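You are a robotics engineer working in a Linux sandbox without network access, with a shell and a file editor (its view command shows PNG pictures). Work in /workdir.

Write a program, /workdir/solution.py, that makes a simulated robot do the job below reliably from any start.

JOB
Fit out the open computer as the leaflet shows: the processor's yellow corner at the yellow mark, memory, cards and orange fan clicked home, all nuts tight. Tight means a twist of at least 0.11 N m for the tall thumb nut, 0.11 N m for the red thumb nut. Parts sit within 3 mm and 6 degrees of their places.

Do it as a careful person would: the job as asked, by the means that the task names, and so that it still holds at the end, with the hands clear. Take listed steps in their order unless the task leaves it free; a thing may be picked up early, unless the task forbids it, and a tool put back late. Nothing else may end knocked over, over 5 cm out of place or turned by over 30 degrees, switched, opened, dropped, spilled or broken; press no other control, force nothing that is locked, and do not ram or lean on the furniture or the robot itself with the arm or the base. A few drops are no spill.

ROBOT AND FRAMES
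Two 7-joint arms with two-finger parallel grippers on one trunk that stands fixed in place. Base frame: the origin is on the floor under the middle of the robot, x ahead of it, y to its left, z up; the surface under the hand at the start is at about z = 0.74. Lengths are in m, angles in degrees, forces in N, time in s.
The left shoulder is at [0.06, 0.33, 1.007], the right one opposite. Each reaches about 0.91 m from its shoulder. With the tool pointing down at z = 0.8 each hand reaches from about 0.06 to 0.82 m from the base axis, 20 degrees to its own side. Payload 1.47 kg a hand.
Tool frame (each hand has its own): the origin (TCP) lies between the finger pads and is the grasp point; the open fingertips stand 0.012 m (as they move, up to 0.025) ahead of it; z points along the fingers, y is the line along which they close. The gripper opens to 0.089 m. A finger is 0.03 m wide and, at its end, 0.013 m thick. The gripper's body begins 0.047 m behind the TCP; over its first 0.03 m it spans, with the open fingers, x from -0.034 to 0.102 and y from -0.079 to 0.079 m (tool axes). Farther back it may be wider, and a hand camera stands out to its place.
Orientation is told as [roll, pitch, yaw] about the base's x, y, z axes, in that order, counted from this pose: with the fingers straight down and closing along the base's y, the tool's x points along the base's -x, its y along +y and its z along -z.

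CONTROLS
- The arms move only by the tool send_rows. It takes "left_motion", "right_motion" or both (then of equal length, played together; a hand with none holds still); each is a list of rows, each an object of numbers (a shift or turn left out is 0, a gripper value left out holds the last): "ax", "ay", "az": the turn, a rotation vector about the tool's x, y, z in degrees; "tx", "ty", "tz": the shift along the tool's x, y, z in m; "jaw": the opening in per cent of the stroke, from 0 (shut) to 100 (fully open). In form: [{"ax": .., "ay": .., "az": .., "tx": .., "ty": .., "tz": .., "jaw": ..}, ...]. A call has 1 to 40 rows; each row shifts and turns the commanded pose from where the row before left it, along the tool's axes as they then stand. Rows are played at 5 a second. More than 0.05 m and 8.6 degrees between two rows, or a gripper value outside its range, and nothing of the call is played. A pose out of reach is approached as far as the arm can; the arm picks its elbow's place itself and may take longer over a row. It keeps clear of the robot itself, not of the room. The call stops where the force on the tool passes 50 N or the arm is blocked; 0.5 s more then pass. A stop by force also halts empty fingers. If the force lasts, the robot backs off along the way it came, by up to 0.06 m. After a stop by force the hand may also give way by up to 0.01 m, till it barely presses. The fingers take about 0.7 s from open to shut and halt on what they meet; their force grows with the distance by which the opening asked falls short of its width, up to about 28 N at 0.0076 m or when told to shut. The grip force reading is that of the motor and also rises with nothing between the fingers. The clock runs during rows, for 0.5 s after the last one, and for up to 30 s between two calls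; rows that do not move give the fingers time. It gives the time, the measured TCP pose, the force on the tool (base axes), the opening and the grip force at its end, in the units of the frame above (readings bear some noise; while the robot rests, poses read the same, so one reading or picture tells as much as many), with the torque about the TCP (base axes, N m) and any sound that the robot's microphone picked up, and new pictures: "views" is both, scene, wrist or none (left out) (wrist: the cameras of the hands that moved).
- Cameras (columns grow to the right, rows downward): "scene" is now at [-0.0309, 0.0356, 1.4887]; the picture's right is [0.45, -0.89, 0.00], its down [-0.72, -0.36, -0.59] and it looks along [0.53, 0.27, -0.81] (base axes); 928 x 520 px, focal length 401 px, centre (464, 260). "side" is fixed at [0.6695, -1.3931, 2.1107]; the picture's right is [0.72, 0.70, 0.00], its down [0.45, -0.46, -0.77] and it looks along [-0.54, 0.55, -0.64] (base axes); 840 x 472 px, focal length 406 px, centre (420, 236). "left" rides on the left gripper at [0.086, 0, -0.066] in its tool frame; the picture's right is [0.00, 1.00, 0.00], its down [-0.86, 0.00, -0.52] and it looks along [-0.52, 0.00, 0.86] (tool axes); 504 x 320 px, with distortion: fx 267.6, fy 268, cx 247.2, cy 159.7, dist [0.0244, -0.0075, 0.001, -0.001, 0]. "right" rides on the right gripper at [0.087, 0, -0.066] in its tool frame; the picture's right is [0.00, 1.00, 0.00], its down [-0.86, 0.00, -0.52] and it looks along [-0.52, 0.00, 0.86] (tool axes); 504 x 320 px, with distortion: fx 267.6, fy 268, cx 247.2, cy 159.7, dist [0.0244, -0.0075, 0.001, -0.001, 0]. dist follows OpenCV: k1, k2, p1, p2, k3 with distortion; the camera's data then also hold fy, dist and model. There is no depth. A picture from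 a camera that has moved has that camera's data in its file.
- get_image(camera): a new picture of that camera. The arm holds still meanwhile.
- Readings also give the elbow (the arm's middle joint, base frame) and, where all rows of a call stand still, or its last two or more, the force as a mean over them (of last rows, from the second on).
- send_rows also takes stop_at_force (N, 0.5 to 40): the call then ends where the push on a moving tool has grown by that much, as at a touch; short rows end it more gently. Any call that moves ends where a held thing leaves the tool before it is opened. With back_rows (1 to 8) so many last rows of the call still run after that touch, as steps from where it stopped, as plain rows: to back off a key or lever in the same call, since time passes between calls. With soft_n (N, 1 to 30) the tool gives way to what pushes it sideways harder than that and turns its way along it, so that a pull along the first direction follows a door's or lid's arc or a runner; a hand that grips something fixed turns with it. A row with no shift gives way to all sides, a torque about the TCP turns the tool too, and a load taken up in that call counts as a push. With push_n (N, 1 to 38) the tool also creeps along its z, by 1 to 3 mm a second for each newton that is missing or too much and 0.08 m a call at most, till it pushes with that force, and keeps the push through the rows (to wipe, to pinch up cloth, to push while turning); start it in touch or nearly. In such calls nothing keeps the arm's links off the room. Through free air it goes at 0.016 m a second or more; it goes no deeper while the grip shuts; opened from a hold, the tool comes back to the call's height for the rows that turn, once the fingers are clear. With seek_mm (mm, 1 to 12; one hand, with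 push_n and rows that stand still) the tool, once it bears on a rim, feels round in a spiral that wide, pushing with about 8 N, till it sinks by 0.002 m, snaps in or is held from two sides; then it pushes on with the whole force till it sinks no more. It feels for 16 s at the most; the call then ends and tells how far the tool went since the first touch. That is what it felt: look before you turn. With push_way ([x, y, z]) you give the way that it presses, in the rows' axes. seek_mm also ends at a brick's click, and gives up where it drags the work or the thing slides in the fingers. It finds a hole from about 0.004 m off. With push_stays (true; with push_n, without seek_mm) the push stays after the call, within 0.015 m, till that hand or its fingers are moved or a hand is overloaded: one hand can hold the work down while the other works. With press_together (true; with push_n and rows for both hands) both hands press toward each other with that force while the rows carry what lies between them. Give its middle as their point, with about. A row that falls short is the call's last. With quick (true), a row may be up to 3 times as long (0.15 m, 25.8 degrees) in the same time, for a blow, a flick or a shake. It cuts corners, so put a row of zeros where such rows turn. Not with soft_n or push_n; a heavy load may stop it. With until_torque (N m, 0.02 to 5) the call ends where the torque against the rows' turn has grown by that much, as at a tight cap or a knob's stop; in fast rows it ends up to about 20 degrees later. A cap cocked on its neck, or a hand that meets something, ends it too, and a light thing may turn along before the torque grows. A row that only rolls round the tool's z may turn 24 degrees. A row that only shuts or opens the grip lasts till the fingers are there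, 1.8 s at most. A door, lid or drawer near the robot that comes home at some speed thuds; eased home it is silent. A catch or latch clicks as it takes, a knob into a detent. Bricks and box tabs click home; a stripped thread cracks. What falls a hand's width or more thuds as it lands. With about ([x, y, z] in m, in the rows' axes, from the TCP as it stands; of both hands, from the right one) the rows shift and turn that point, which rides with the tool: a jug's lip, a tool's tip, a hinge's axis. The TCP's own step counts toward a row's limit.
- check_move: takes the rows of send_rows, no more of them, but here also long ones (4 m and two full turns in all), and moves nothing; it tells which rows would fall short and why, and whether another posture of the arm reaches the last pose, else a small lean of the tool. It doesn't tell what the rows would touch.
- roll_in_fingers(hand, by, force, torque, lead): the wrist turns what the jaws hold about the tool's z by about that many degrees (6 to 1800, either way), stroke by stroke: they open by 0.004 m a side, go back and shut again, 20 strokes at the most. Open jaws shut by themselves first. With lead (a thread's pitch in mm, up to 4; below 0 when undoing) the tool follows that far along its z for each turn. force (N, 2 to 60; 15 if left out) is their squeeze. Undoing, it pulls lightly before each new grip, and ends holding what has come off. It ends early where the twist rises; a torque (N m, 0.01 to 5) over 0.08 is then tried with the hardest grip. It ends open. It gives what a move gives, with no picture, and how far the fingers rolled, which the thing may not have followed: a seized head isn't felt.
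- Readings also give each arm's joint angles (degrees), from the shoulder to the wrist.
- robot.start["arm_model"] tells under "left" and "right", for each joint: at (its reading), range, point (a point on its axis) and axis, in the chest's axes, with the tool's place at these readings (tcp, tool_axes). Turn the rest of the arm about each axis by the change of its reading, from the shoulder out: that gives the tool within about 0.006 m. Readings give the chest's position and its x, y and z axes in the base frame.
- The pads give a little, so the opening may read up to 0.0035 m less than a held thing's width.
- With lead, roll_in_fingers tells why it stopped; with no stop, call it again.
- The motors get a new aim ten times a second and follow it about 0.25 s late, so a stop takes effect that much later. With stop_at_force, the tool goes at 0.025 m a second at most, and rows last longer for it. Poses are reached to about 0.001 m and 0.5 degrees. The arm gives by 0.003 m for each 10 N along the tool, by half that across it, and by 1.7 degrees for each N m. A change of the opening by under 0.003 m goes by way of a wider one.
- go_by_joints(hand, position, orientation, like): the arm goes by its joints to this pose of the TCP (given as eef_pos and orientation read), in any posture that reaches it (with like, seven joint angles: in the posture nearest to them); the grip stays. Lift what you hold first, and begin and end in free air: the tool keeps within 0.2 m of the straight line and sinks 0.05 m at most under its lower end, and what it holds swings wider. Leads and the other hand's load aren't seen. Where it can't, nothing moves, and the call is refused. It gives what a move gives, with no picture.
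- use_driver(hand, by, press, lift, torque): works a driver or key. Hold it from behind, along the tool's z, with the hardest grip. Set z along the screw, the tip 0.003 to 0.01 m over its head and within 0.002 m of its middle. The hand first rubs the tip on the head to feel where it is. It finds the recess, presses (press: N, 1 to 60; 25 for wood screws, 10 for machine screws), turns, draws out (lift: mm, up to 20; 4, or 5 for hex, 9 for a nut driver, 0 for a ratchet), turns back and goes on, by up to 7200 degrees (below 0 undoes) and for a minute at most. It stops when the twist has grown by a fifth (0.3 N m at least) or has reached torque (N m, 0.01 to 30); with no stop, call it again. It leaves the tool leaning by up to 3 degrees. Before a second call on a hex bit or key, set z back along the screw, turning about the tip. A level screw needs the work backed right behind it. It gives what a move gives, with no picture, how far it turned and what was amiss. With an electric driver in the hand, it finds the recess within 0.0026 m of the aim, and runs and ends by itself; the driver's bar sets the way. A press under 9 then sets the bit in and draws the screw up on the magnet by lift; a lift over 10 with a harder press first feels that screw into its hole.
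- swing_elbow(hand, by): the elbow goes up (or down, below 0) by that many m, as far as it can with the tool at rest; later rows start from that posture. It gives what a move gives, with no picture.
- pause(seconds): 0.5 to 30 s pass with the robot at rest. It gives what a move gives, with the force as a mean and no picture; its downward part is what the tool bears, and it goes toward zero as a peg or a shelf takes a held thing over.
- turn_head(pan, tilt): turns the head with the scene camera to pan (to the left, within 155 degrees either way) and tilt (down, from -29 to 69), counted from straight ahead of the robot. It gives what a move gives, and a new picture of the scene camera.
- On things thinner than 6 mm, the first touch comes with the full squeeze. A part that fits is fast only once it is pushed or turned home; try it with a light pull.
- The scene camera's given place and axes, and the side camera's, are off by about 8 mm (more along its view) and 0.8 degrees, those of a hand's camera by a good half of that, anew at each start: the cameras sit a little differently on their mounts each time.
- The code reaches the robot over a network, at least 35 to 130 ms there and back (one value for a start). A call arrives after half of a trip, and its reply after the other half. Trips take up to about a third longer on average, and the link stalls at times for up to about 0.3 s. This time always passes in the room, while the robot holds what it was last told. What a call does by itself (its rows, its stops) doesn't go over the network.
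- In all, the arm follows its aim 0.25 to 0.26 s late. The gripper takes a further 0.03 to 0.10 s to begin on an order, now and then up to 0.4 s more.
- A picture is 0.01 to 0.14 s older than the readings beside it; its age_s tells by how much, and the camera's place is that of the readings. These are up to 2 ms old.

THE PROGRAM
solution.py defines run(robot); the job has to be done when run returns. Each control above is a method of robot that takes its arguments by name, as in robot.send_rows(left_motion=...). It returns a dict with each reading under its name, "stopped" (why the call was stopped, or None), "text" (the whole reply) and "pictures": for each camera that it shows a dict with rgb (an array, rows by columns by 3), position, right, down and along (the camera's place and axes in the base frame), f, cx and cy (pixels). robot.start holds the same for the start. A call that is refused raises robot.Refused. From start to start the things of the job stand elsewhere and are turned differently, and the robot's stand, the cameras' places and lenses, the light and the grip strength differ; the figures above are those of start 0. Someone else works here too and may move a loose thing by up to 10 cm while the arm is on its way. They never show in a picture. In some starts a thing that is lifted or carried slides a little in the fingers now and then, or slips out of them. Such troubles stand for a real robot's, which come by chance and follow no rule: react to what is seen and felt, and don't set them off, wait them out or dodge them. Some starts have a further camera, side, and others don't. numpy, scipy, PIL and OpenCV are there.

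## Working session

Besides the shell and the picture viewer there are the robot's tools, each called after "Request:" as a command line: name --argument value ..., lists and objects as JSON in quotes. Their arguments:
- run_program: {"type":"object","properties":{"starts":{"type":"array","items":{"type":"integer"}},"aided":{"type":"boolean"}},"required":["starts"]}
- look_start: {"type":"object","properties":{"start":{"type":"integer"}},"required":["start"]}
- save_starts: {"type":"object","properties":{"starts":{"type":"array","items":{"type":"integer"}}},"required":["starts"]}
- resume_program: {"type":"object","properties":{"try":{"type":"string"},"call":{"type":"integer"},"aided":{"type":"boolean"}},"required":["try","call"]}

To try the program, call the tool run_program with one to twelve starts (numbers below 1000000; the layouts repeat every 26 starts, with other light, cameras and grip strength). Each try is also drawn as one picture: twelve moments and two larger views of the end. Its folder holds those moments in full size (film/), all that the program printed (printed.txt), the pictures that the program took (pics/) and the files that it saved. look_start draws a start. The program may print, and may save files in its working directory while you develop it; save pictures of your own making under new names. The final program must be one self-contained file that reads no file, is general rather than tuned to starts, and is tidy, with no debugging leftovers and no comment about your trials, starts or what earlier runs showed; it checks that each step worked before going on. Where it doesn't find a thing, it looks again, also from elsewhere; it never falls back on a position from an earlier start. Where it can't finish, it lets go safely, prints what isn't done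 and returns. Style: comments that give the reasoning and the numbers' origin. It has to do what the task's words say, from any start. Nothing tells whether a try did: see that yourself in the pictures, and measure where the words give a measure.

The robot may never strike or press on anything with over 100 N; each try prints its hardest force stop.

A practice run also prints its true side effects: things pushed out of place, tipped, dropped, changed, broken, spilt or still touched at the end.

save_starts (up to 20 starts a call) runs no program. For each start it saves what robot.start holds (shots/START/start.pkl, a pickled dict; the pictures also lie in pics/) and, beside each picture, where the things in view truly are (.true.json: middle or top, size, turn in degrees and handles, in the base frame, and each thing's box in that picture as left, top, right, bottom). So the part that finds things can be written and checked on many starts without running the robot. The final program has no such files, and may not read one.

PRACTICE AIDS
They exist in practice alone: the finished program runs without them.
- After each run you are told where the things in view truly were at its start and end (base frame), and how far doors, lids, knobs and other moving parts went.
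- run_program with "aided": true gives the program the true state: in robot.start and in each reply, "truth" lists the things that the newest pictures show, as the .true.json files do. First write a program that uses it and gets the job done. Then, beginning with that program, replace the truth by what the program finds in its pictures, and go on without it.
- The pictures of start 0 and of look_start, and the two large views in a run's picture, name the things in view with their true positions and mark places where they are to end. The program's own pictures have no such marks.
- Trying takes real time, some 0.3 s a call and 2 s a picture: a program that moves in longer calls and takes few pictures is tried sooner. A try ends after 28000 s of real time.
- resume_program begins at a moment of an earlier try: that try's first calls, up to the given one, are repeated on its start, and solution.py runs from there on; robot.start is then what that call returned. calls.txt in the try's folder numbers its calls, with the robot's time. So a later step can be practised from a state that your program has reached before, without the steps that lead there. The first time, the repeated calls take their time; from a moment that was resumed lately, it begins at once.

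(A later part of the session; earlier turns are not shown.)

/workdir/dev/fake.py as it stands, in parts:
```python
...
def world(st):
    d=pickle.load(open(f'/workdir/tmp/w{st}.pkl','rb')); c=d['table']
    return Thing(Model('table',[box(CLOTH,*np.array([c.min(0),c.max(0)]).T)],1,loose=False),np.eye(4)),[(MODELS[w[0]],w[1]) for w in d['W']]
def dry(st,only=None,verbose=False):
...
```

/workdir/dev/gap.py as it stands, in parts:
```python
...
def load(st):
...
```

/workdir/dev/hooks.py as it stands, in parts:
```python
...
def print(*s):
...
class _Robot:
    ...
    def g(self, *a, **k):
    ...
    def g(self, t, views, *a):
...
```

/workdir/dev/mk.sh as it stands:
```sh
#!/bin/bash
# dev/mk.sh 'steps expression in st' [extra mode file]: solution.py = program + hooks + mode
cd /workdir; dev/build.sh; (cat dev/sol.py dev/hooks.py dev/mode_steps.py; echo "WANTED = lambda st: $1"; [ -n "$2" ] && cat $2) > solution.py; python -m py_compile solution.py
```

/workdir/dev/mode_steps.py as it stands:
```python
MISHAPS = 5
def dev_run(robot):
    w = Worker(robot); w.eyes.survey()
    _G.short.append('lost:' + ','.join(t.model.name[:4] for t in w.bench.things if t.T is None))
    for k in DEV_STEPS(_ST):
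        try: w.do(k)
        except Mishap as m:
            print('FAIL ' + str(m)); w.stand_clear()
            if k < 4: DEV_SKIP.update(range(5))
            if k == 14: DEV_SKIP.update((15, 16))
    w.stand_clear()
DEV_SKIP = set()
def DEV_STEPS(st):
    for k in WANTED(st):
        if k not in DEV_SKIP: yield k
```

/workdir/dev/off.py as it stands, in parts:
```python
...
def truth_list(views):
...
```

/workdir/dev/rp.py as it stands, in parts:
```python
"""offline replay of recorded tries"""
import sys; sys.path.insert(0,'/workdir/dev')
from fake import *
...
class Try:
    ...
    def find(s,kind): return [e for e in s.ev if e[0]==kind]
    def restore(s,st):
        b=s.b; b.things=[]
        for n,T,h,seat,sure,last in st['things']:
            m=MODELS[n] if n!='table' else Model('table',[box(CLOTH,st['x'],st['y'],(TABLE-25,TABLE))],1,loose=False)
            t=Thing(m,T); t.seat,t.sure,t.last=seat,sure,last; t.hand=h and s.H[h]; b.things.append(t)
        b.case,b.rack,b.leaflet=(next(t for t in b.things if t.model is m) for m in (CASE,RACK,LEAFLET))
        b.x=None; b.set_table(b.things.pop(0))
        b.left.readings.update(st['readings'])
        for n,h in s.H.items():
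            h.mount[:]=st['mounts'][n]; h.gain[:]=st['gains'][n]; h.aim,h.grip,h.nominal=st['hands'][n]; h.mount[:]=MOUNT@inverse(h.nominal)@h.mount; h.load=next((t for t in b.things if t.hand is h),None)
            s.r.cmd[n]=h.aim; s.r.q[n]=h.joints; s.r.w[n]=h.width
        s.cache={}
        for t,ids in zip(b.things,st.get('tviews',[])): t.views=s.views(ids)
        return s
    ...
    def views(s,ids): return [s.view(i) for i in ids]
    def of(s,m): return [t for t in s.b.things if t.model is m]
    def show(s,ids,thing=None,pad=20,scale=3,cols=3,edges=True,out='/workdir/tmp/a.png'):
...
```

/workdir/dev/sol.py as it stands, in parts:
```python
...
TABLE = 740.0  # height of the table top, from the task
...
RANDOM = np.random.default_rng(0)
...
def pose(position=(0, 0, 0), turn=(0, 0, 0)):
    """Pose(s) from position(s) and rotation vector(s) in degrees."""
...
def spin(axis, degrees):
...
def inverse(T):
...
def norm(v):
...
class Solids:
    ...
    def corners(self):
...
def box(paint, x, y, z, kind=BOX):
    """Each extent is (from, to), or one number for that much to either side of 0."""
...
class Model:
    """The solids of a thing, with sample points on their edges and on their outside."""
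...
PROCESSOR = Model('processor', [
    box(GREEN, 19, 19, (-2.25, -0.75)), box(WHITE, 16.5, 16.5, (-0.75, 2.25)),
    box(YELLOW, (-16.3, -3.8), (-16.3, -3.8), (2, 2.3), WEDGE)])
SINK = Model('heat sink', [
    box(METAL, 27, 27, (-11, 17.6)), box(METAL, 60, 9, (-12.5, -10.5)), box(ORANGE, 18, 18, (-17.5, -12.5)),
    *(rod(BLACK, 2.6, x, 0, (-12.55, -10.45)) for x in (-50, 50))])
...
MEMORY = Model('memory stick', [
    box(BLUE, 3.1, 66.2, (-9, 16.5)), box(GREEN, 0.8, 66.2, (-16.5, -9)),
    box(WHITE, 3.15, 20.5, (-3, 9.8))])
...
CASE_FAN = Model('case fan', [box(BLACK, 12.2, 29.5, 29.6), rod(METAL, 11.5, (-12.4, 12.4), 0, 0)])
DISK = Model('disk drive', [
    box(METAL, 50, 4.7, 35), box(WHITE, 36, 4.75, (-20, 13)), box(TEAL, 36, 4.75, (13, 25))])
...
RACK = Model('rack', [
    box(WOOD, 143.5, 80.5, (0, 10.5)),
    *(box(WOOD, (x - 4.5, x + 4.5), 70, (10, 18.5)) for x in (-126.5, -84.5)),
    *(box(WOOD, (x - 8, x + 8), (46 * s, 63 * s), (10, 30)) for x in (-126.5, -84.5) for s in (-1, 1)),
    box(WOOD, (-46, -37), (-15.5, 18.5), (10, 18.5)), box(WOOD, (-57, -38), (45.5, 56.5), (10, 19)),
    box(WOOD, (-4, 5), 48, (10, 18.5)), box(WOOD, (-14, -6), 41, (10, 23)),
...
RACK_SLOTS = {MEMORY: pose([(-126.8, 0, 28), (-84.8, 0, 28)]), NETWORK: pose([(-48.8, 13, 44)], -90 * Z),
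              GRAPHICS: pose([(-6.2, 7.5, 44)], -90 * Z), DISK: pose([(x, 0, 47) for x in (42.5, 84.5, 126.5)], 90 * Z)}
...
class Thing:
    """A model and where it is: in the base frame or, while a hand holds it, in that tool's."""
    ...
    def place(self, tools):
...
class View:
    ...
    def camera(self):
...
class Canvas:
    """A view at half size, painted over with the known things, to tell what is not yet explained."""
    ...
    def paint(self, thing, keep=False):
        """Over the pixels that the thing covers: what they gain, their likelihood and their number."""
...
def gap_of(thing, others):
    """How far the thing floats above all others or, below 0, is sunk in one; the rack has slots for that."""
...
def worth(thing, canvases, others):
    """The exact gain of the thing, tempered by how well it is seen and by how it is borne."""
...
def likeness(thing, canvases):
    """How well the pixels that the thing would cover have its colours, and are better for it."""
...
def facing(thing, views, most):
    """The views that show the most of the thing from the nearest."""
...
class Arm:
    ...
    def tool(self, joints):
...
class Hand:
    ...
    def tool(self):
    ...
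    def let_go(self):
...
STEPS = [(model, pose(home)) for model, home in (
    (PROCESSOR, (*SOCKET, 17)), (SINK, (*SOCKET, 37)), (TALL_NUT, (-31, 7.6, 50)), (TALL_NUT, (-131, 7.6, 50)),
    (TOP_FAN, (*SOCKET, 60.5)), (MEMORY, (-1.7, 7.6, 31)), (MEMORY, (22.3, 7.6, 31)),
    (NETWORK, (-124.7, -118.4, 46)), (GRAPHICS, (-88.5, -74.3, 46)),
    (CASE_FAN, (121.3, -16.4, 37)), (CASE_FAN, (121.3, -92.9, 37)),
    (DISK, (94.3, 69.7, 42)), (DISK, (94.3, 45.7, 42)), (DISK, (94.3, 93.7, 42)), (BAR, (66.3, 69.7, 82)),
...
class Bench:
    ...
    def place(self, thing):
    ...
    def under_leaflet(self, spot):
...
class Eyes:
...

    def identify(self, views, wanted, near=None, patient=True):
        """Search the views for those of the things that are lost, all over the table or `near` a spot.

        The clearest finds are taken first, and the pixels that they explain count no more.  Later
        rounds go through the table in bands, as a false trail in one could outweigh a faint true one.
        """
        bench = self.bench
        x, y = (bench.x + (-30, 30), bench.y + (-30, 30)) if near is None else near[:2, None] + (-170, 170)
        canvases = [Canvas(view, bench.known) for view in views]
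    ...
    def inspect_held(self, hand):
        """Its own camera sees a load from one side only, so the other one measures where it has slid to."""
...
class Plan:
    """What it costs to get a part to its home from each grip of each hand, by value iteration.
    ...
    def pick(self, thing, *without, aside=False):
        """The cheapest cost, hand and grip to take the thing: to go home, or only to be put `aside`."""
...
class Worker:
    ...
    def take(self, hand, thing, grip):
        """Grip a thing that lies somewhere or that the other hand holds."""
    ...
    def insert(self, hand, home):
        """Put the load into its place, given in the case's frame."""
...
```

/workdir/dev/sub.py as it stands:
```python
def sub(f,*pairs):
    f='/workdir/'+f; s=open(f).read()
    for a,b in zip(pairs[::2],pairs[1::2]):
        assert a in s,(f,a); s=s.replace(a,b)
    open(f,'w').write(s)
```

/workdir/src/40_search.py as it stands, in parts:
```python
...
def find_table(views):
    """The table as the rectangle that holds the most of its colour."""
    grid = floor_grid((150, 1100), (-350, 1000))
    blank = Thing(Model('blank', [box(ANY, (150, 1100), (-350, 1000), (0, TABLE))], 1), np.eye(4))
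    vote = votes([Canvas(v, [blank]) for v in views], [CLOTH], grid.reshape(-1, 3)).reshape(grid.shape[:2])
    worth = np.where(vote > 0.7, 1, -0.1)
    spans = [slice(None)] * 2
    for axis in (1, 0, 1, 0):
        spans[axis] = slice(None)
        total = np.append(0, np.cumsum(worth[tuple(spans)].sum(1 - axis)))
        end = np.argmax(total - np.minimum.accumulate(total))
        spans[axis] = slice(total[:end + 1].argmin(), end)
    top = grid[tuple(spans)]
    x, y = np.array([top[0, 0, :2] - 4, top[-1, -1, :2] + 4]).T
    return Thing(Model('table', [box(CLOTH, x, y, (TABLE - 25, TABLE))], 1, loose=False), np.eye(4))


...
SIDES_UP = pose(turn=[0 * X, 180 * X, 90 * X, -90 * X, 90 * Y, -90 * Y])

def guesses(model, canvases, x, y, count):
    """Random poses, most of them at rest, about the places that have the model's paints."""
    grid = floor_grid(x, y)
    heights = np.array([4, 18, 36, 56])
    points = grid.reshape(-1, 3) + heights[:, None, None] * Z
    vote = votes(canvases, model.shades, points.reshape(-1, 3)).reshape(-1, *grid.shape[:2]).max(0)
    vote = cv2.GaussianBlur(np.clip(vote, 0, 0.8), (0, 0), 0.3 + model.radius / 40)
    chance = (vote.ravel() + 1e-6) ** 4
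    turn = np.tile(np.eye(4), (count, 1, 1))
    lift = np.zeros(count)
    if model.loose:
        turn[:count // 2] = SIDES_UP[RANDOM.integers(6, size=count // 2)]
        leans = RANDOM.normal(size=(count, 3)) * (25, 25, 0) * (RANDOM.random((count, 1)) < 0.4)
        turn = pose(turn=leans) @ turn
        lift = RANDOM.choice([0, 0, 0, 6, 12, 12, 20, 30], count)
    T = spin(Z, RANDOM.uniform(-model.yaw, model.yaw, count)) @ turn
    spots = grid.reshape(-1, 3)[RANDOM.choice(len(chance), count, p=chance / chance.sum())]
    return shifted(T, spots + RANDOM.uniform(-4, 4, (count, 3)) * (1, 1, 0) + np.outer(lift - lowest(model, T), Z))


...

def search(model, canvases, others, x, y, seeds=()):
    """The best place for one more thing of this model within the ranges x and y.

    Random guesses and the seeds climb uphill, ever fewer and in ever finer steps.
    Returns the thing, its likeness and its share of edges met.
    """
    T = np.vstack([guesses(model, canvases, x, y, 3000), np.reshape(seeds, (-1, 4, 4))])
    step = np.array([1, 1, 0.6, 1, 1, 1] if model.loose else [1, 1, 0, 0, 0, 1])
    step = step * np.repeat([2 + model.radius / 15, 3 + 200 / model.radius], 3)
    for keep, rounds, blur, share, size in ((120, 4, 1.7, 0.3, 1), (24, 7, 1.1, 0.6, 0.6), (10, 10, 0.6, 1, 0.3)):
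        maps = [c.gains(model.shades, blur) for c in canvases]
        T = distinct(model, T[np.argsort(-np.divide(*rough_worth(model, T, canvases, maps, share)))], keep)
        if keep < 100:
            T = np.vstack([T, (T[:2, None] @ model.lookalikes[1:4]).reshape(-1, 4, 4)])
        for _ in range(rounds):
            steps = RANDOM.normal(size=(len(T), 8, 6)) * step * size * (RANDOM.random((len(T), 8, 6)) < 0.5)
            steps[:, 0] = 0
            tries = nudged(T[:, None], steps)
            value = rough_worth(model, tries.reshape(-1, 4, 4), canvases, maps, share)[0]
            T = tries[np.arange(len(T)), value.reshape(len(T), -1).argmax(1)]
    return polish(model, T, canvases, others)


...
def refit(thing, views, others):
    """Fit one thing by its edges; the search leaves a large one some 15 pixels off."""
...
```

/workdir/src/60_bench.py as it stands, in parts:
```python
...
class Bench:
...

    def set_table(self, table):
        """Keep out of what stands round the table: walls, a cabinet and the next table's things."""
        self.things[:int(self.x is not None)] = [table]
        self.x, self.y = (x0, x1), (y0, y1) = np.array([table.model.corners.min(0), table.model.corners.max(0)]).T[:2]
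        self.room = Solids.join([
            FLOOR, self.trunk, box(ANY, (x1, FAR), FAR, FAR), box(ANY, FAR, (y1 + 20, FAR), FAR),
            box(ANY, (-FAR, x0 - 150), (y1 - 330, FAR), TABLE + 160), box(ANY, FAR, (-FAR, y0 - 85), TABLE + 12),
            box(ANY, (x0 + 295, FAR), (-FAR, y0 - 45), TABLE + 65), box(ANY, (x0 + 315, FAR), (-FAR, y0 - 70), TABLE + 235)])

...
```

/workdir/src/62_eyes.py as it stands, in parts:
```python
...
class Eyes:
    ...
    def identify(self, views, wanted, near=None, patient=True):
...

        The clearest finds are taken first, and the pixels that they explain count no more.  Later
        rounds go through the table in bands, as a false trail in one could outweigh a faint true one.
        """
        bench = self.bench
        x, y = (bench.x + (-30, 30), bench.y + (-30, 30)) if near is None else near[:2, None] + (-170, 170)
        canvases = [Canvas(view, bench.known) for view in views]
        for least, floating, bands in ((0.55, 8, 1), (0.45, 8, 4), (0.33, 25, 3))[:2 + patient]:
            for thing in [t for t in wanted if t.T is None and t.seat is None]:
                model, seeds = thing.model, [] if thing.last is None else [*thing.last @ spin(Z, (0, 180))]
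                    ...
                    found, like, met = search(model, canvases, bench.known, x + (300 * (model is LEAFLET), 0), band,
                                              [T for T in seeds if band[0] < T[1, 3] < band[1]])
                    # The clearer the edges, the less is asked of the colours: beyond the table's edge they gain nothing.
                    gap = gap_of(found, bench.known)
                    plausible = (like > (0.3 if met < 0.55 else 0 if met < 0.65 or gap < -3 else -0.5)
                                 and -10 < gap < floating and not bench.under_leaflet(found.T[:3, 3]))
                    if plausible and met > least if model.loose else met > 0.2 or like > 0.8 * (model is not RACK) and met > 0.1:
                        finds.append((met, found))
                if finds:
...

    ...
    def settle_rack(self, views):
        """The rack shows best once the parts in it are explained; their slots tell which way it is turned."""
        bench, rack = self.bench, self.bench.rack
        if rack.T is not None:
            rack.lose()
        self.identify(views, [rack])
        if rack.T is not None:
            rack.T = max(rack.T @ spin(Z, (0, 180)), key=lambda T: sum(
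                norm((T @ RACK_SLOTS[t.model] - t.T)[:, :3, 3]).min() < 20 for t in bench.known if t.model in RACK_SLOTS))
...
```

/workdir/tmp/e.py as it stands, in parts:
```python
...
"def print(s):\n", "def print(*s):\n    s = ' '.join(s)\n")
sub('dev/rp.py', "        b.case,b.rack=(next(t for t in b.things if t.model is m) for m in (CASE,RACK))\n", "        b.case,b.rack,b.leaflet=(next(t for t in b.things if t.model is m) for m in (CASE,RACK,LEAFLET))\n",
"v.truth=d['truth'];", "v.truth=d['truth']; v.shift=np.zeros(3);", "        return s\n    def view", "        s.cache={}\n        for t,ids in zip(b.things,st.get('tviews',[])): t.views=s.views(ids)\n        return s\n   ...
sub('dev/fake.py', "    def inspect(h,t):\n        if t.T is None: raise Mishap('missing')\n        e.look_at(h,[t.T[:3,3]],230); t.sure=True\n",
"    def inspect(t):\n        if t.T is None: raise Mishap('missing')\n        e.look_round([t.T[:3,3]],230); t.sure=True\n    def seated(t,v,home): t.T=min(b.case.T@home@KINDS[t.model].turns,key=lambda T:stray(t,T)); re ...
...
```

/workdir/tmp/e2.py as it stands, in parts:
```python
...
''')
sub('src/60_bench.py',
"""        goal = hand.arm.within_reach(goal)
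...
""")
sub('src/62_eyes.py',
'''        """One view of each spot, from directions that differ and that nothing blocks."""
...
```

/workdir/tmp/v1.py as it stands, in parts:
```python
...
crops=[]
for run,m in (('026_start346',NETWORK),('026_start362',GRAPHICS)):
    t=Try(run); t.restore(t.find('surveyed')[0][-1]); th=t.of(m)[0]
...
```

```bash
cd /workdir && cat > tmp/t2.py <<'EOF'
import sys; sys.path.insert(0,'/workdir/dev')
from rp import *
_s=sol.search
def search(model,*a):
    found,like,met=out=_s(model,*a); print('  ',model.name,f'like {like:.2f} met {met:.2f} gap {gap_of(found,t.b.known):.0f}',found.T[:3,3].round(),found.T[2,:3].round(2),flush=True); return out
sol.search=search
for st in sys.argv[1:]:
    t=Try('026_start'+st); e=t.find('identify')[-1]; t.restore(e[-1]); b=t.b
    print(st,'lost',[x.model.name for x in b.things if x.T is None]); t0=time.process_time()
    t.eyes.identify(t.views(e[2]),b.things)
    print(' ->',[x.model.name for x in b.things if x.T is None],round(time.process_time()-t0))
    if st=='361': print([(l['centre'],l['yaw'],l['tilt']) for l in truth_list(t.views(e[2])) if 'fan' in l['name']])
EOF
(python tmp/t2.py 361 346 > tmp/c1.txt 2>&1 & python tmp/t2.py 358 360 318 359 > tmp/c2.txt 2>&1; wait); cat tmp/c1.txt tmp/c2.txt | cut -c1-200
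```

```text
361 lost ['case fan', 'case fan']
   case fan like 0.92 met 0.10 gap 22 [467.  77. 782.] [ 0.98 -0.01  0.17]
   case fan like 0.93 met 0.14 gap 23 [464.  75. 781.] [-0.99 -0.11  0.08]
   case fan like 0.91 met 0.12 gap 22 [464.  75. 781.] [-0.99 -0.13  0.06]
   case fan like 0.98 met 0.10 gap 4 [462.  80. 772.] [0.92 0.25 0.32]
   case fan like 0.00 met 0.00 gap 2 [828. 511. 810.] [ 0.27 -0.28  0.92]
   case fan like -1.50 met 0.06 gap -0 [897. 612. 758.] [-0.98  0.01  0.2 ]
   case fan like 0.96 met 0.10 gap 21 [463.  76. 781.] [ 0.99 -0.1  -0.13]
   case fan like 0.93 met 0.09 gap 8 [463.  76. 771.] [ 0.95  0.27 -0.13]
   case fan like -0.70 met 0.00 gap 0 [811. 527. 781.] [ 0.3  -0.17 -0.94]
   case fan like -1.58 met 0.01 gap 30 [924. 665. 812.] [0.42 0.34 0.84]
   case fan like 0.90 met 0.12 gap 23 [466.  76. 784.] [0.99 0.04 0.1 ]
   case fan like -0.63 met 0.00 gap -0 [927. 482. 782.] [-0.47  0.51  0.72]
   case fan like 0.00 met 0.00 gap -1 [830. 505. 811.] [-0.5   0.73 -0.47]
   case fan like 0.89 met 0.12 gap 22 [464.  76. 785.] [-1.   -0.04  0.01]
   case fan like 0.00 met 0.00 gap 24 [919. 246. 803.] [ 0.53 -0.12  0.84]
   case fan like -1.06 met 0.12 gap 4 [815. 534. 794.] [ 0.25 -0.34 -0.91]
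 -> ['case fan', 'case fan'] 53
[([0.473, 0.096, 0.77], -91.0, 0), ([0.456, 0.055, 0.77], 90.0, 0), ([0.591, -0.058, 0.749], 39.0, 0)]
346 lost ['rack', 'graphics card', 'disk drive', 'disk drive', 'memory stick', 'memory stick']
   rack like 0.25 met 0.17 gap -5 [536. 504. 740.] [-0.  0.  1.]
   graphics card like 1.85 met 0.79 gap 0 [528. 511. 785.] [-0.  0.  1.]
   disk drive like 0.92 met 0.66 gap 0 [660. 506. 789.] [-0.01 -0.02  1.  ]
   disk drive like 0.75 met 0.64 gap 0 [576. 504. 788.] [-0. -0.  1.]
   memory stick like 2.01 met 0.73 gap 0 [450. 502. 769.] [-0. -0.  1.]
   memory stick like 2.05 met 0.80 gap 0 [408. 501. 769.] [0. 0. 1.]
 -> [] 41
358 lost ['rack', 'graphics card', 'disk drive', 'disk drive', 'disk drive', 'case fan', 'case fan', 'network card', 'memory stick', 'memory stick']
   rack like -0.05 met 0.16 gap 0 [532. 532. 740.] [-0. -0.  1.]
   graphics card like 1.73 met 0.58 gap 12 [524. 538. 784.] [-0.01 -0.03  1.  ]
   disk drive like 0.92 met 0.43 gap 13 [657. 537. 789.] [ 0.03 -0.01  1.  ]
   disk drive like 0.94 met 0.41 gap 13 [657. 537. 789.] [ 0.02 -0.    1.  ]
   disk drive like 0.95 met 0.41 gap 13 [657. 537. 789.] [ 0.02 -0.    1.  ]
   case fan like 1.02 met 0.45 gap 0 [383.  39. 770.] [-0. -0.  1.]
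   case fan like 1.03 met 0.46 gap 0 [383.  39. 770.] [0. 0. 1.]
   network card like 0.39 met 0.26 gap 18 [479. 542. 791.] [ 0.03 -0.26  0.96]
   memory stick like 1.49 met 0.59 gap 12 [447. 527. 769.] [-0. -0.  1.]
   memory stick like 1.49 met 0.59 gap 12 [447. 527. 769.] [-0. -0.  1.]
   rack like -0.05 met 0.16 gap 0 [532. 532. 740.] [-0.  0.  1.]
   graphics card like 0.12 met 0.00 gap -25 [ 409. -149.  772.] [-0. -0.  1.]
   graphics card like -0.27 met 0.00 gap -49 [729. 215. 749.] [0.63 0.5  0.59]
   graphics card like 1.73 met 0.57 gap 12 [524. 538. 784.] [-0.01 -0.03  1.  ]
   graphics card like 1.73 met 0.58 gap 12 [524. 538. 784.] [-0.01 -0.03  1.  ]
   disk drive like 0.13 met 0.06 gap -24 [ 432. -157.  778.] [0.05 0.07 1.  ]
   disk drive like -0.65 met 0.06 gap -4 [861. 177. 749.] [-0.04  1.   -0.05]
   disk drive like 0.95 met 0.41 gap 13 [657. 537. 789.] [ 0.02 -0.    1.  ]
   disk drive like 0.92 met 0.43 gap 13 [657. 537. 789.] [-0.03  0.01  1.  ]
   disk drive like 0.14 met 0.12 gap -8 [ 434. -165.  777.] [ 0.03  0.15 -0.99]
   disk drive like -0.50 met 0.00 gap -6 [786. 214. 800.] [0.06 0.38 0.92]
   disk drive like 0.95 met 0.40 gap 13 [657. 537. 789.] [-0.02  0.    1.  ]
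   disk drive like 0.96 met 0.43 gap 13 [658. 537. 788.] [-0. -0.  1.]
   disk drive like 0.09 met 0.11 gap -9 [ 434. -165.  778.] [ 0.06  0.15 -0.99]
   disk drive like -0.90 met 0.00 gap -3 [867. 188. 747.] [-0.04  1.    0.  ]
   disk drive like 0.95 met 0.40 gap 13 [657. 537. 789.] [ 0.02 -0.    1.  ]
   disk drive like 0.96 met 0.41 gap 13 [658. 537. 788.] [-0.  0.  1.]
   case fan like 1.03 met 0.45 gap 0 [383.  39. 770.] [-0. -0.  1.]
   case fan like 1.03 met 0.45 gap 0 [383.  39. 770.] [ 0. -0. -1.]
   case fan like -0.10 met 0.13 gap -0 [543. 438. 773.] [ 0.06 -0.09  0.99]
   case fan like -0.36 met 0.15 gap 2 [634. 540. 774.] [-0.55  0.01  0.83]
   case fan like 1.08 met 0.56 gap -0 [367. -30. 770.] [-0. -0. -1.]
   case fan like 0.18 met 0.07 gap -23 [528. 119. 782.] [-0.52 -0.7  -0.49]
   case fan like -0.04 met 0.12 gap 0 [543. 437. 771.] [-0.02 -0.04 -1.  ]
   case fan like -1.60 met 0.11 gap -0 [642. 537. 776.] [ 0.53 -0.15 -0.83]
   network card like 0.03 met 0.08 gap -17 [ 425. -154.  772.] [0.06 0.01 1.  ]
   network card like 0.00 met 0.00 gap 8 [877. 195. 783.] [ 0.21 -0.14  0.97]
   network card like 0.20 met 0.39 gap 11 [483. 542. 783.] [-0. -0.  1.]
   network card like 0.20 met 0.38 gap 11 [483. 542. 783.] [-0. -0.  1.]
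   memory stick like -2.61 met 0.02 gap 0 [885. -24. 803.] [-0.35  0.84  0.42]
   memory stick like 0.00 met 0.00 gap -4 [876. 168. 806.] [-0.23 -0.89 -0.39]
   memory stick like 1.49 met 0.59 gap 12 [447. 527. 769.] [-0. -0.  1.]
   memory stick like 1.49 met 0.59 gap 12 [447. 527. 769.] [0. 0. 1.]
   memory stick like 0.02 met 0.00 gap -31 [ 404. -154.  772.] [-0.29 -0.05 -0.96]
   memory stick like 0.00 met 0.00 gap -4 [876. 182. 808.] [-0.12 -0.94  0.3 ]
   memory stick like 1.50 met 0.59 gap 12 [447. 527. 769.] [-0. -0.  1.]
   memory stick like 1.49 met 0.59 gap 12 [447. 527. 769.] [-0. -0.  1.]
   rack like -0.07 met 0.14 gap 0 [532. 533. 740.] [0. 0. 1.]
   graphics card like -2.72 met 0.04 gap 0 [278. 121. 797.] [-0.47 -0.16  0.87]
   graphics card like 1.71 met 0.60 gap 12 [524. 538. 784.] [-0.01 -0.02  1.  ]
   graphics card like 1.73 met 0.58 gap 12 [524. 538. 784.] [-0.01 -0.03  1.  ]
   disk drive like 0.20 met 0.27 gap -20 [ 429. -161.  777.] [-0.04 -0.17 -0.98]
   disk drive like 0.32 met 0.09 gap -4 [874. 456. 777.] [0.1  0.5  0.86]
   disk drive like 1.11 met 0.46 gap 13 [615. 536. 788.] [0. 0. 1.]
   disk drive like 0.01 met 0.16 gap -11 [ 433. -159.  775.] [ 0.  0. -1.]
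   disk drive like 0.25 met 0.08 gap 1 [864. 454. 779.] [-0.05  0.44  0.9 ]
   disk drive like 1.03 met 0.52 gap 13 [657. 537. 789.] [ 0.02 -0.01  1.  ]
   disk drive like 0.15 met 0.28 gap -11 [ 430. -165.  776.] [ 0.02  0.17 -0.98]
   disk drive like 0.31 met 0.09 gap -4 [878. 453. 778.] [-0.12 -0.49  0.86]
   disk drive like 1.01 met 0.57 gap 14 [574. 533. 789.] [-0. -0.  1.]
   network card like 0.18 met 0.25 gap -24 [ 392. -160.  772.] [-0. -0.  1.]
   network card like 0.41 met 0.00 gap 10 [880. 438. 790.] [ 0.99  0.1  -0.09]
   network card like 0.72 met 0.50 gap 12 [483. 542. 784.] [-0.   -0.04  1.  ]
   memory stick like 0.00 met 0.00 gap 28 [839. 159. 797.] [ 0.12 -0.22  0.97]
   memory stick like 0.87 met 0.51 gap 12 [408. 508. 768.] [ 0.09 -0.    1.  ]
   memory stick like 1.63 met 0.64 gap 12 [447. 527. 769.] [-0. -0.  1.]
   memory stick like 0.00 met 0.00 gap 26 [874. 171. 791.] [ 0.03 -0.32 -0.95]
   memory stick like 0.24 met 0.00 gap 0 [867. 420. 810.] [-0.1  -0.96  0.28]
   memory stick like 1.50 met 0.54 gap 12 [406. 525. 768.] [-0. -0.  1.]
 -> ['rack'] 253
360 lost ['rack', 'network card']
   rack like 1.18 met 0.18 gap -8 [473. 538. 740.] [0. 0. 1.]
   network card like 0.44 met 0.53 gap -0 [543. 460. 771.] [0.15 0.11 0.98]
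   network card like -1.57 met 0.13 gap -6 [760. -14. 749.] [ 0.01 -1.   -0.01]
   network card like 0.45 met 0.24 gap -2 [359. 244. 793.] [ 0.98 -0.12  0.18]
   network card like 0.45 met 0.52 gap -0 [543. 460. 771.] [0.15 0.11 0.98]
   network card like 1.19 met 0.42 gap 2 [757. 661. 788.] [-0.83 -0.28 -0.49]
 -> [] 16
318 lost ['rack', 'graphics card', 'disk drive', 'disk drive', 'disk drive', 'network card', 'memory stick', 'memory stick']
   rack like -0.10 met 0.20 gap 0 [529. 525. 740.] [-0.  0.  1.]
   graphics card like 1.77 met 0.58 gap 13 [521. 531. 785.] [-0.  0.  1.]
   disk drive like 0.87 met 0.43 gap 14 [653. 536. 789.] [ 0. -0.  1.]
   disk drive like 1.00 met 0.46 gap 14 [612. 532. 789.] [ 0. -0.  1.]
   disk drive like 0.87 met 0.43 gap 14 [653. 536. 789.] [-0.  0.  1.]
   network card like 0.54 met 0.46 gap 9 [478. 534. 782.] [-0.02 -0.03  1.  ]
   memory stick like 1.66 met 0.70 gap 12 [402. 513. 768.] [ 0. -0.  1.]
   memory stick like 1.66 met 0.70 gap 12 [402. 513. 768.] [ 0. -0.  1.]
   rack like -0.31 met 0.14 gap -0 [503. 523. 740.] [0. 0. 1.]
   graphics card like -1.13 met 0.14 gap -26 [ 376. -162.  777.] [0.17 0.   0.98]
   graphics card like 0.25 met 0.06 gap -58 [756. 206. 830.] [ 0.95  0.24 -0.19]
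   graphics card like 1.77 met 0.58 gap 13 [521. 531. 785.] [-0.  0.  1.]
   graphics card like 1.77 met 0.58 gap 13 [521. 531. 785.] [-0.  0.  1.]
   disk drive like -0.14 met 0.00 gap 30 [ 933. -152.  856.] [0.53 0.83 0.16]
   disk drive like 0.15 met 0.33 gap -12 [769. 196. 776.] [-0.   -0.11  0.99]
   disk drive like 1.00 met 0.47 gap 14 [612. 532. 789.] [ 0. -0.  1.]
   disk drive like 1.00 met 0.46 gap 14 [612. 532. 789.] [ 0. -0.  1.]
   disk drive like -0.92 met 0.00 gap 30 [ 962. -160.  821.] [ 0.63  0.76 -0.19]
   disk drive like 0.15 met 0.13 gap -4 [850. 224. 771.] [ 0.03 -0.65  0.76]
   disk drive like 0.87 met 0.43 gap 14 [653. 536. 789.] [-0.  0.  1.]
   disk drive like 1.00 met 0.47 gap 14 [612. 532. 789.] [-0.  0.  1.]
   disk drive like -0.42 met 0.04 gap -0 [919. -98. 763.] [-0.34  0.94  0.04]
   disk drive like 0.25 met 0.15 gap 3 [855. 226. 789.] [ 0.5  -0.77  0.4 ]
   disk drive like 1.00 met 0.47 gap 14 [612. 532. 789.] [-0.  0.  1.]
   disk drive like 0.87 met 0.43 gap 14 [653. 536. 789.] [-0.  0.  1.]
   network card like 0.00 met 0.00 gap -25 [ 365. -172.  780.] [-0.98 -0.12 -0.13]
   network card like 0.36 met 0.00 gap -3 [765. 207. 808.] [ 0.96 -0.03 -0.28]
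   network card like 0.54 met 0.47 gap 9 [478. 534. 782.] [-0.02 -0.03  1.  ]
   network card like 0.53 met 0.47 gap 9 [478. 534. 782.] [-0.02 -0.03  1.  ]
   memory stick like 0.00 met 0.00 gap 30 [ 921. -118.  853.] [-0.19  0.86 -0.48]
   memory stick like -0.22 met 0.00 gap -10 [768. 221. 755.] [ 0.11 -0.04 -0.99]
   memory stick like 1.62 met 0.57 gap 12 [444. 517. 768.] [0. 0. 1.]
   memory stick like 1.63 met 0.57 gap 12 [444. 517. 768.] [-0. -0.  1.]
   memory stick like -0.27 met 0.00 gap 30 [ 941. -135.  845.] [-0.04  0.97 -0.23]
   memory stick like 0.00 met 0.00 gap 25 [882. 263. 836.] [-0.01  1.   -0.04]
   memory stick like 1.62 met 0.57 gap 12 [444. 517. 768.] [-0. -0.  1.]
   memory stick like 1.62 met 0.57 gap 12 [444. 517. 768.] [0. 0. 1.]
   rack like -0.31 met 0.15 gap -0 [502. 523. 740.] [0. 0. 1.]
   graphics card like -2.82 met 0.07 gap -14 [ 335. -218.  774.] [ 0.01 -0.13 -0.99]
   graphics card like 0.41 met 0.00 gap 9 [891. 408. 829.] [ 0.98 -0.1  -0.14]
   graphics card like 1.77 met 0.57 gap 13 [521. 531. 785.] [-0.  0.  1.]
   disk drive like -0.95 met 0.03 gap -0 [907.  -7. 745.] [ 0.01  1.   -0.  ]
   disk drive like 0.25 met 0.13 gap 2 [845. 455. 787.] [0.19 0.51 0.84]
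   disk drive like 1.06 met 0.48 gap 14 [612. 532. 789.] [-0.  0.  1.]
   disk drive like -0.66 met 0.12 gap 23 [924. -24. 762.] [0.28 0.96 0.1 ]
   disk drive like 0.24 met 0.08 gap 5 [860. 459. 791.] [-0.21 -0.48  0.85]
   disk drive like 1.24 met 0.65 gap 13 [570. 528. 788.] [-0.  0.  1.]
   disk drive like -0.76 met 0.03 gap 7 [907. -43. 778.] [ 0.66 -0.75  0.05]
   disk drive like 0.32 met 0.02 gap 0 [846. 464. 796.] [0.5  0.51 0.7 ]
   disk drive like 0.96 met 0.52 gap 14 [653. 536. 789.] [-0.  0.  1.]
   network card like 0.00 met 0.00 gap -27 [ 360. -182.  778.] [-1.   -0.07 -0.05]
   network card like 0.39 met 0.21 gap 26 [863. 446. 798.] [-0.14  0.46  0.88]
   network card like 0.94 met 0.45 gap 9 [478. 534. 782.] [-0.02 -0.03  1.  ]
   memory stick like 0.00 met 0.00 gap 30 [ 944. -136.  845.] [-0.19 -0.98 -0.  ]
   memory stick like 0.32 met 0.40 gap 11 [447. 487. 768.] [-0. -0.  1.]
   memory stick like 1.79 met 0.63 gap 12 [444. 517. 768.] [0. 0. 1.]
   memory stick like 0.00 met 0.00 gap 30 [ 950. -134.  829.] [-0.29 -0.67  0.68]
   memory stick like 0.07 met 0.00 gap 4 [855. 426. 802.] [0.03 0.71 0.7 ]
   memory stick like 1.65 met 0.69 gap 12 [402. 513. 768.] [-0.  0.  1.]
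 -> ['rack'] 231
359 lost ['processor', 'red thumb nut', 'red thumb nut']
   processor like 0.80 met 0.21 gap 0 [861. 255. 756.] [-0.2  -0.53  0.82]
   red thumb nut like 1.45 met 0.38 gap -2 [717.   9. 751.] [ 0.81 -0.32  0.49]
   red thumb nut like 1.16 met 0.39 gap -0 [715.  10. 750.] [0. 0. 1.]
   processor like -1.33 met 0.03 gap 2 [ 885. -162.  764.] [-0.79 -0.42  0.44]
   processor like 0.22 met 0.14 gap -12 [525. 288. 758.] [-0.02  0.95 -0.3 ]
   processor like 0.11 met 0.12 gap -12 [528. 295. 760.] [ 0.96 -0.1  -0.24]
   processor like 0.30 met 0.43 gap 30 [854. 534. 795.] [-0.93  0.04 -0.36]
   red thumb nut like 1.37 met 0.37 gap -3 [716.   9. 751.] [-0.6   0.65  0.48]
   red thumb nut like -2.71 met 0.00 gap -10 [550. 129. 752.] [-0.24  0.22 -0.95]
   red thumb nut like 0.00 met 0.00 gap 6 [875. 398. 761.] [0.71 0.07 0.71]
   red thumb nut like -1.48 met 0.12 gap -10 [568. 565. 753.] [ 0.2   0.92 -0.33]
   red thumb nut like 1.40 met 0.36 gap -2 [717.   9. 751.] [ 0.77 -0.41  0.49]
   red thumb nut like -2.70 met 0.04 gap -9 [464.  97. 754.] [ 0.13  0.87 -0.47]
   red thumb nut like 0.00 met 0.00 gap 3 [884. 397. 759.] [ 0.53  0.85 -0.08]
   red thumb nut like 0.00 met 0.00 gap -9 [706. 518. 755.] [-0.15  0.64  0.76]
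   processor like -0.93 met 0.00 gap 30 [ 931. -184.  767.] [-0.65 -0.75  0.11]
   processor like 0.56 met 0.09 gap -4 [855. 261. 752.] [-0.47 -0.04  0.88]
   processor like 0.85 met 0.26 gap 0 [868. 439. 764.] [-0.47  0.8  -0.38]
   red thumb nut like 1.48 met 0.38 gap -2 [717.   9. 751.] [-0.75  0.44  0.49]
   red thumb nut like 0.00 met 0.00 gap -5 [860. 388. 751.] [ 0.24 -0.15  0.96]
   red thumb nut like -1.32 met 0.29 gap -7 [570. 550. 750.] [-0. -0.  1.]
   red thumb nut like 1.48 met 0.74 gap -0 [ 776. -107.  750.] [0. 0. 1.]
   red thumb nut like 0.00 met 0.00 gap -2 [866. 393. 759.] [-0.6  -0.56 -0.58]
   red thumb nut like -1.61 met 0.12 gap -6 [578. 545. 751.] [0.18 0.98 0.02]
 -> ['processor'] 57
```

```bash
cd /workdir && python - <<'EOF'
import sys; sys.path.insert(0,'/workdir/dev')
from sub import sub
sub('src/40_search.py',
'''def guesses(model, canvases, x, y, count):
    """Random poses, most of them at rest, about the places that have the model's paints."""''',
'''def guesses(model, canvases, x, y, count, free):
    """Random poses about the places that have the model's paints: at rest, or if `free` also leaning or raised."""''',
"""        turn[:count // 2] = SIDES_UP[RANDOM.integers(6, size=count // 2)]
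        leans""","""        turn[:count // 2] = SIDES_UP[RANDOM.integers(6, size=count // 2)]
    if free:
        leans""",
"def search(model, canvases, others, x, y, seeds=()):","def search(model, canvases, others, x, y, seeds, free):",
"guesses(model, canvases, x, y, 3000), np","guesses(model, canvases, x, y, 3000, free), np",
"[1, 1, 0.6, 1, 1, 1] if model.loose else","[1, 1, 0.6, 1, 1, 1] if free else",
"""        if keep < 100:
            T = np.vstack([T, (T[:2, None] @ model.lookalikes[1:4]).reshape(-1, 4, 4)])
""","""        if keep < 100:
            T = np.vstack([T, (T[:2, None] @ model.lookalikes[1:4]).reshape(-1, 4, 4)])
""")
sub('src/62_eyes.py',
"""        The clearest finds are taken first, and the pixels that they explain count no more.  Later
        rounds go through the table in bands, as a false trail in one could outweigh a faint true one.
""","""        The clearest finds are taken first, and the pixels that they explain count no more.  Later
        rounds go through the table in bands, as a false trail in one could outweigh a faint true one.
        The second tries resting poses only: two black fans side by side look like one lying across them.
""",
"""        for least, floating, bands in ((0.55, 8, 1), (0.45, 8, 4), (0.33, 25, 3))[:2 + patient]:
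""","""        for least, floating, bands, free in ((0.55, 8, 1, 1), (0.45, 8, 2, 0), (0.45, 8, 4, 1), (0.33, 25, 3, 1))[:3 + patient]:
""",
"[T for T in seeds if band[0] < T[1, 3] < band[1]])","[T for T in seeds if band[0] < T[1, 3] < band[1]], free and model.loose)",
"""and -10 < gap < floating and not bench.under_leaflet(found.T[:3, 3]))
                    if plausible and met > least if model.loose else met > 0.2 or like > 0.8 * (model is not RACK) and met > 0.1:
""","""and -10 < gap < floating + 10 * (bench.rack.T is None) and not bench.under_leaflet(found.T[:3, 3]))
                    if plausible and met > least if model.loose else met > (0.1 if like > 0.8 or model is RACK else 0.2):
""",
'''        """The rack shows best once the parts in it are explained; their slots tell which way it is turned."""''',
'''        """The rack shows best once the parts in it are explained, and it must have them in its slots."""''',
"""        if rack.T is not None:
            rack.T = max(rack.T @ spin(Z, (0, 180)), key=lambda T: sum(
                norm((T @ RACK_SLOTS[t.model] - t.T)[:, :3, 3]).min() < 20 for t in bench.known if t.model in RACK_SLOTS))
            refit(rack, views, bench.known)
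""","""        parts, turns = [t for t in bench.known if t.model in RACK_SLOTS], spin(Z, (0, 180))
        options = [] if rack.T is None else [*rack.T @ turns]
        options += [T @ inverse(slot) for t in parts if t.T[2, 2] > 0.99 for T in t.T @ turns for slot in RACK_SLOTS[t.model]]
        if options:
            rack.T = max(options, key=lambda T: sum(norm((T @ RACK_SLOTS[t.model] - t.T)[:, :3, 3]).min() < 15 for t in parts))
            refit(rack, views, bench.known)
            rack.sure = True
""")
EOF
cat > tmp/t2.py <<'EOF'
import sys; sys.path.insert(0,'/workdir/dev')
from rp import *
for st in sys.argv[1:]:
    t=Try('026_start'+st); e=t.find('identify')[-1]; t.restore(e[-1]); b=t.b
    print(st,'lost',[x.model.name[:4] for x in b.things if x.T is None]); t0=time.process_time(); V=t.views(e[2])
    t.eyes.identify(V,b.things,patient=False); t.eyes.settle_rack(V);  t.eyes.identify(V,b.things)
    print(' ->',[x.model.name for x in b.things if x.T is None],round(time.process_time()-t0),'rack',b.rack.T[:3,3].round(),b.rack.T[:2,0].round(2),[(x.T[:3,3].round()) for x in b.known if x.model in (CASE_FAN,PROCESSOR)],flush=True)
    if st=='359': print([(l['centre'],l['yaw'],l['tilt']) for l in truth_list(V) if 'proc' in l['name']],b.x,b.y)
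EOF
(python tmp/t2.py 361 346 318 > tmp/c1.txt 2>&1 & python tmp/t2.py 358 359 360 > tmp/c2.txt 2>&1; wait); cat tmp/c1.txt tmp/c2.txt | cut -c1-260
```

```text
361 lost ['case', 'case']
 -> [] 45 rack [572. 608. 740.] [0.99 0.11] [array([473.,  96., 770.]), array([456.,  55., 770.]), array([785., -54., 742.])]
346 lost ['rack', 'grap', 'disk', 'disk', 'memo', 'memo']
 -> [] 53 rack [535. 504. 740.] [1.   0.02] [array([364., -27., 770.]), array([391.,  23., 770.]), array([ 736., -125.,  742.])]
318 lost ['rack', 'grap', 'disk', 'disk', 'disk', 'netw', 'memo', 'memo']
 -> [] 160 rack [529. 525. 740.] [1.   0.09] [array([347.,  16., 770.]), array([372., -33., 770.]), array([ 561., -141.,  759.])]
358 lost ['rack', 'grap', 'disk', 'disk', 'disk', 'case', 'case', 'netw', 'memo', 'memo']
 -> [] 116 rack [533. 532. 740.] [1.   0.05] [array([383.,  39., 770.]), array([367., -30., 770.]), array([ 667., -127.,  746.])]
359 lost ['proc', 'red ', 'red ']
 -> ['processor'] 105 rack [526. 544. 740.] [1.   0.01] [array([475.,   5., 770.]), array([373.,   5., 770.])]
[([0.654, -0.169, 0.742], 136.0, 0)] [298. 890.] [-162.  758.]
360 lost ['rack', 'netw']
 -> [] 29 rack [472. 538. 740.] [0.99 0.12] [array([318.,  28., 770.]), array([326., -42., 770.]), array([664., -62., 742.])]
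```

```bash
cd /workdir && cat > tmp/v1.py <<'EOF'
import sys; sys.path.insert(0,'/workdir/dev')
from rp import *
t=Try('026_start359'); e=t.find('identify')[-1]; t.restore(e[-1]); b=t.b; V=t.views(e[2]); th=t.of(PROCESSOR)[0]
th.T=pose((654,-169,742.3))@spin(Z,136)
vs=facing(th,V,3); print([v.id for v in vs])
t.show([v.id for v in vs],th,50,3,3,False)
th.T=None
C=[Canvas(v,b.known) for v in V]
x=Thing(PROCESSOR,pose((654,-169,742.3))@spin(Z,136)); print(refit(x,V,b.known),likeness(x,C),worth(x,C,b.known),[np.round(c.paint(x)) for c in C if c.paint(x)[2]])
for band in ((-192,120),):
  for free in (0,1,0,1):
    f,l,m=search(PROCESSOR,C,b.known,b.x+(-30,30),band,[],free); print(free,f.T[:3,3],l,m,worth(f,C,b.known))
EOF
python tmp/v1.py
```

```text
[4, 5, 23]
0.6435643564356436 -0.30455639172999255 0.3659219867274865 [array([-33., 291., 222.]), array([-143.,  304.,  328.]), array([-152.,  151.,  200.]), array([-10.,  17.,  17.]), array([ 20., 542., 444.]), array([ 52., 262., 232.]), array([-163.,  355.,  332.]), array([-173.,  111.,  182.])]
0 [566.84 -13.23 742.29] 0.0 0.0 1.0
1 [ 404.5  -150.57  767.77] 0.0 0.0 0.5715744238963031
0 [568.   -13.32 742.29] 0.0 0.0 1.0
1 [369.86  -1.95 764.23] 0.0 0.0 0.690293890280926
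```

View /workdir/tmp/a.png

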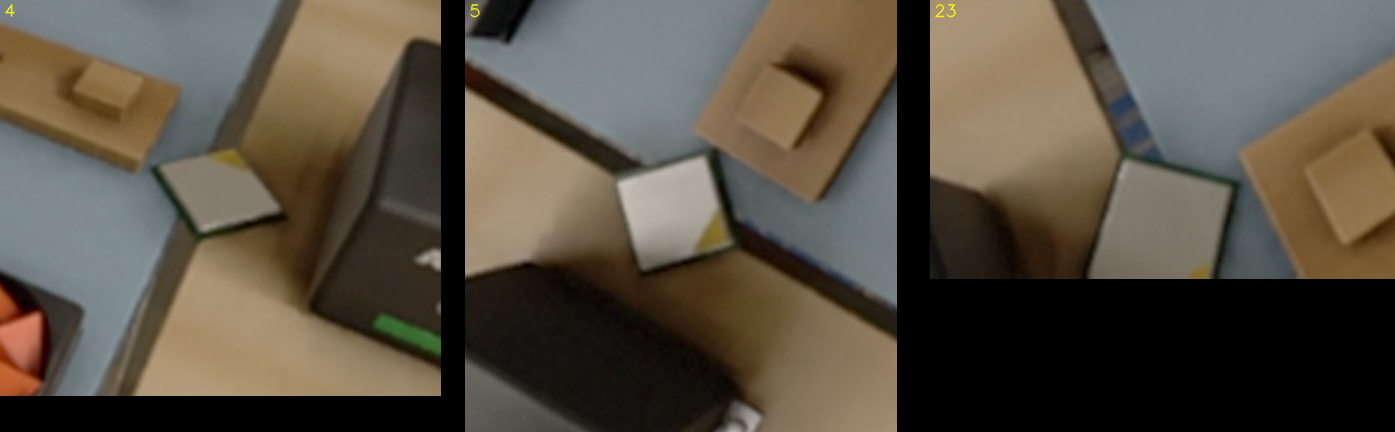

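```bash
cd /workdir && python - <<'EOF'
import sys; sys.path.insert(0,'/workdir/dev')
from sub import sub
sub('src/40_search.py',
'''    """The table as the rectangle that holds the most of its colour."""''','''    """The table's extents in x and y: the rectangle that holds the most of its colour."""''',
"""    x, y = np.array([top[0, 0, :2] - 4, top[-1, -1, :2] + 4]).T
    return Thing(Model('table', [box(CLOTH, x, y, (TABLE - 25, TABLE))], 1, loose=False), np.eye(4))
""","""    return np.array([top[0, 0, :2] - 4, top[-1, -1, :2] + 4]).T
""")
sub('src/60_bench.py',
'''    def set_table(self, table):
        """Keep out of what stands round the table: walls, a cabinet and the next table's things."""
        self.things[:int(self.x is not None)] = [table]
        self.x, self.y = (x0, x1), (y0, y1) = np.array([table.model.corners.min(0), table.model.corners.max(0)]).T[:2]
''','''    def set_table(self, extents):
        """A wooden table adjoins on the right.  Keep out of its things, of the walls and of a cabinet."""
        (x0, x1), (y0, y1), slab = *extents, (TABLE - 25, TABLE)
        tops = Model('table', [box(CLOTH, *extents, slab), box(WOOD, (x0, x1), (y0 - 40, y0 - 8), slab)], 1, loose=False)
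        self.things[:int(self.x is not None)] = [Thing(tops, np.eye(4))]
        self.x, self.y = extents
''')
sub('src/62_eyes.py',
"""                    # The clearer the edges, the less is asked of the colours: beyond the table's edge they gain nothing.
                    gap = gap_of(found, bench.known)
                    plausible = (like > (0.3 if met < 0.55 else 0 if met < 0.65 or gap < -3 else -0.5)
                                 and -10 < gap < floating + 10 * (bench.rack.T is None) and not bench.under_leaflet(found.T[:3, 3]))
""","""                    plausible = (like > 0.3 * (met < 0.55) and not bench.under_leaflet(found.T[:3, 3])
                                 and -10 < gap_of(found, bench.known) < floating + 10 * (bench.rack.T is None))
""")
sub('dev/fake.py',"return Thing(Model('table',[box(CLOTH,*np.array([c.min(0),c.max(0)]).T)],1,loose=False),np.eye(4)),","return np.array([c.min(0),c.max(0)]).T[:2],")
sub('dev/rp.py',"b.x=None; b.set_table(b.things.pop(0))","b.x=None; b.things.pop(0); b.set_table(np.array([st['x'],st['y']]))")
EOF
grep -n "corners" dev/world.py; python tmp/v1.py
```

```text
[4, 5, 23]
0.6677631578947368 0.8791776577873192 211908.06103974362 [array([170., 292., 222.]), array([355., 311., 325.]), array([154., 144., 200.]), array([17., 17., 17.]), array([390., 552., 443.]), array([254., 258., 232.]), array([357., 344., 333.]), array([ 39., 111., 182.])]
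0 [ 654.01 -169.15  742.25] 0.8778295661903079 0.6765676567656765 211593.51260011448
1 [ 654.01 -169.15  742.25] 0.8778295661903079 0.6732673267326733 211593.57245590465
0 [ 654.02 -169.15  742.25] 0.8778295661903079 0.6732673267326733 211593.09110425872
1 [ 654.   -169.14  742.25] 0.881143789392888 0.6677631578947368 212314.86765375262
```

```bash
cd /workdir && sed -i 's/^MISHAPS = 5/MISHAPS = 7/' dev/mode_steps.py && dev/mk.sh 'range(18)' && timeout 300 python - <<'EOF'
import sys; sys.path.insert(0,'/workdir/dev')
from gap import *
dry(8,[7]); 
w=load(9); b=w.b; r=b.robot
# inspect_held kinematics
import types
n=[0]
def look(h): n[0]+=1; return types.SimpleNamespace(camera=h.tool@h.mount)
w.eyes.look=look; w.eyes.locate=lambda *a:None; w.eyes.locate_held=lambda t,v:print('  views',[(x.camera[:3,3]-b.place(t)[:3,3]).round() for x in v])
for m in (MEMORY,SINK,DISK):
    p=Plan(b,m,dict(STEPS)[m]); t=next(t for t in b.things if t.model is m); c,h,g=p.pick(t); r.grip=g['width']; w.take(h,t,g); print(m.name); w.eyes.inspect_held(h)
    h.let_go(); t.T=None
EOF
rm -rf runs/01* runs/020* runs/021* runs/023* runs/024* runs/025* 2>/dev/null; df -h /workdir | tail -1
```

```text
8 cpu 23 t 89 go 6  netw:L11>R46i15
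memory stick
  views [array([  -0., -240.,   99.]), array([-240.,    0.,   99.]), array([-208., -120.,   99.])]
heat sink
  views [array([  -0., -207.,  158.]), array([ 120., -208.,   99.]), array([-240.,    0.,   99.])]
disk drive
  views [array([  -0., -207.,  158.]), array([-240.,    0.,   99.]), array([-208., -120.,   99.])]
/dev/vda        252G  2.5G   79G   3% /
```

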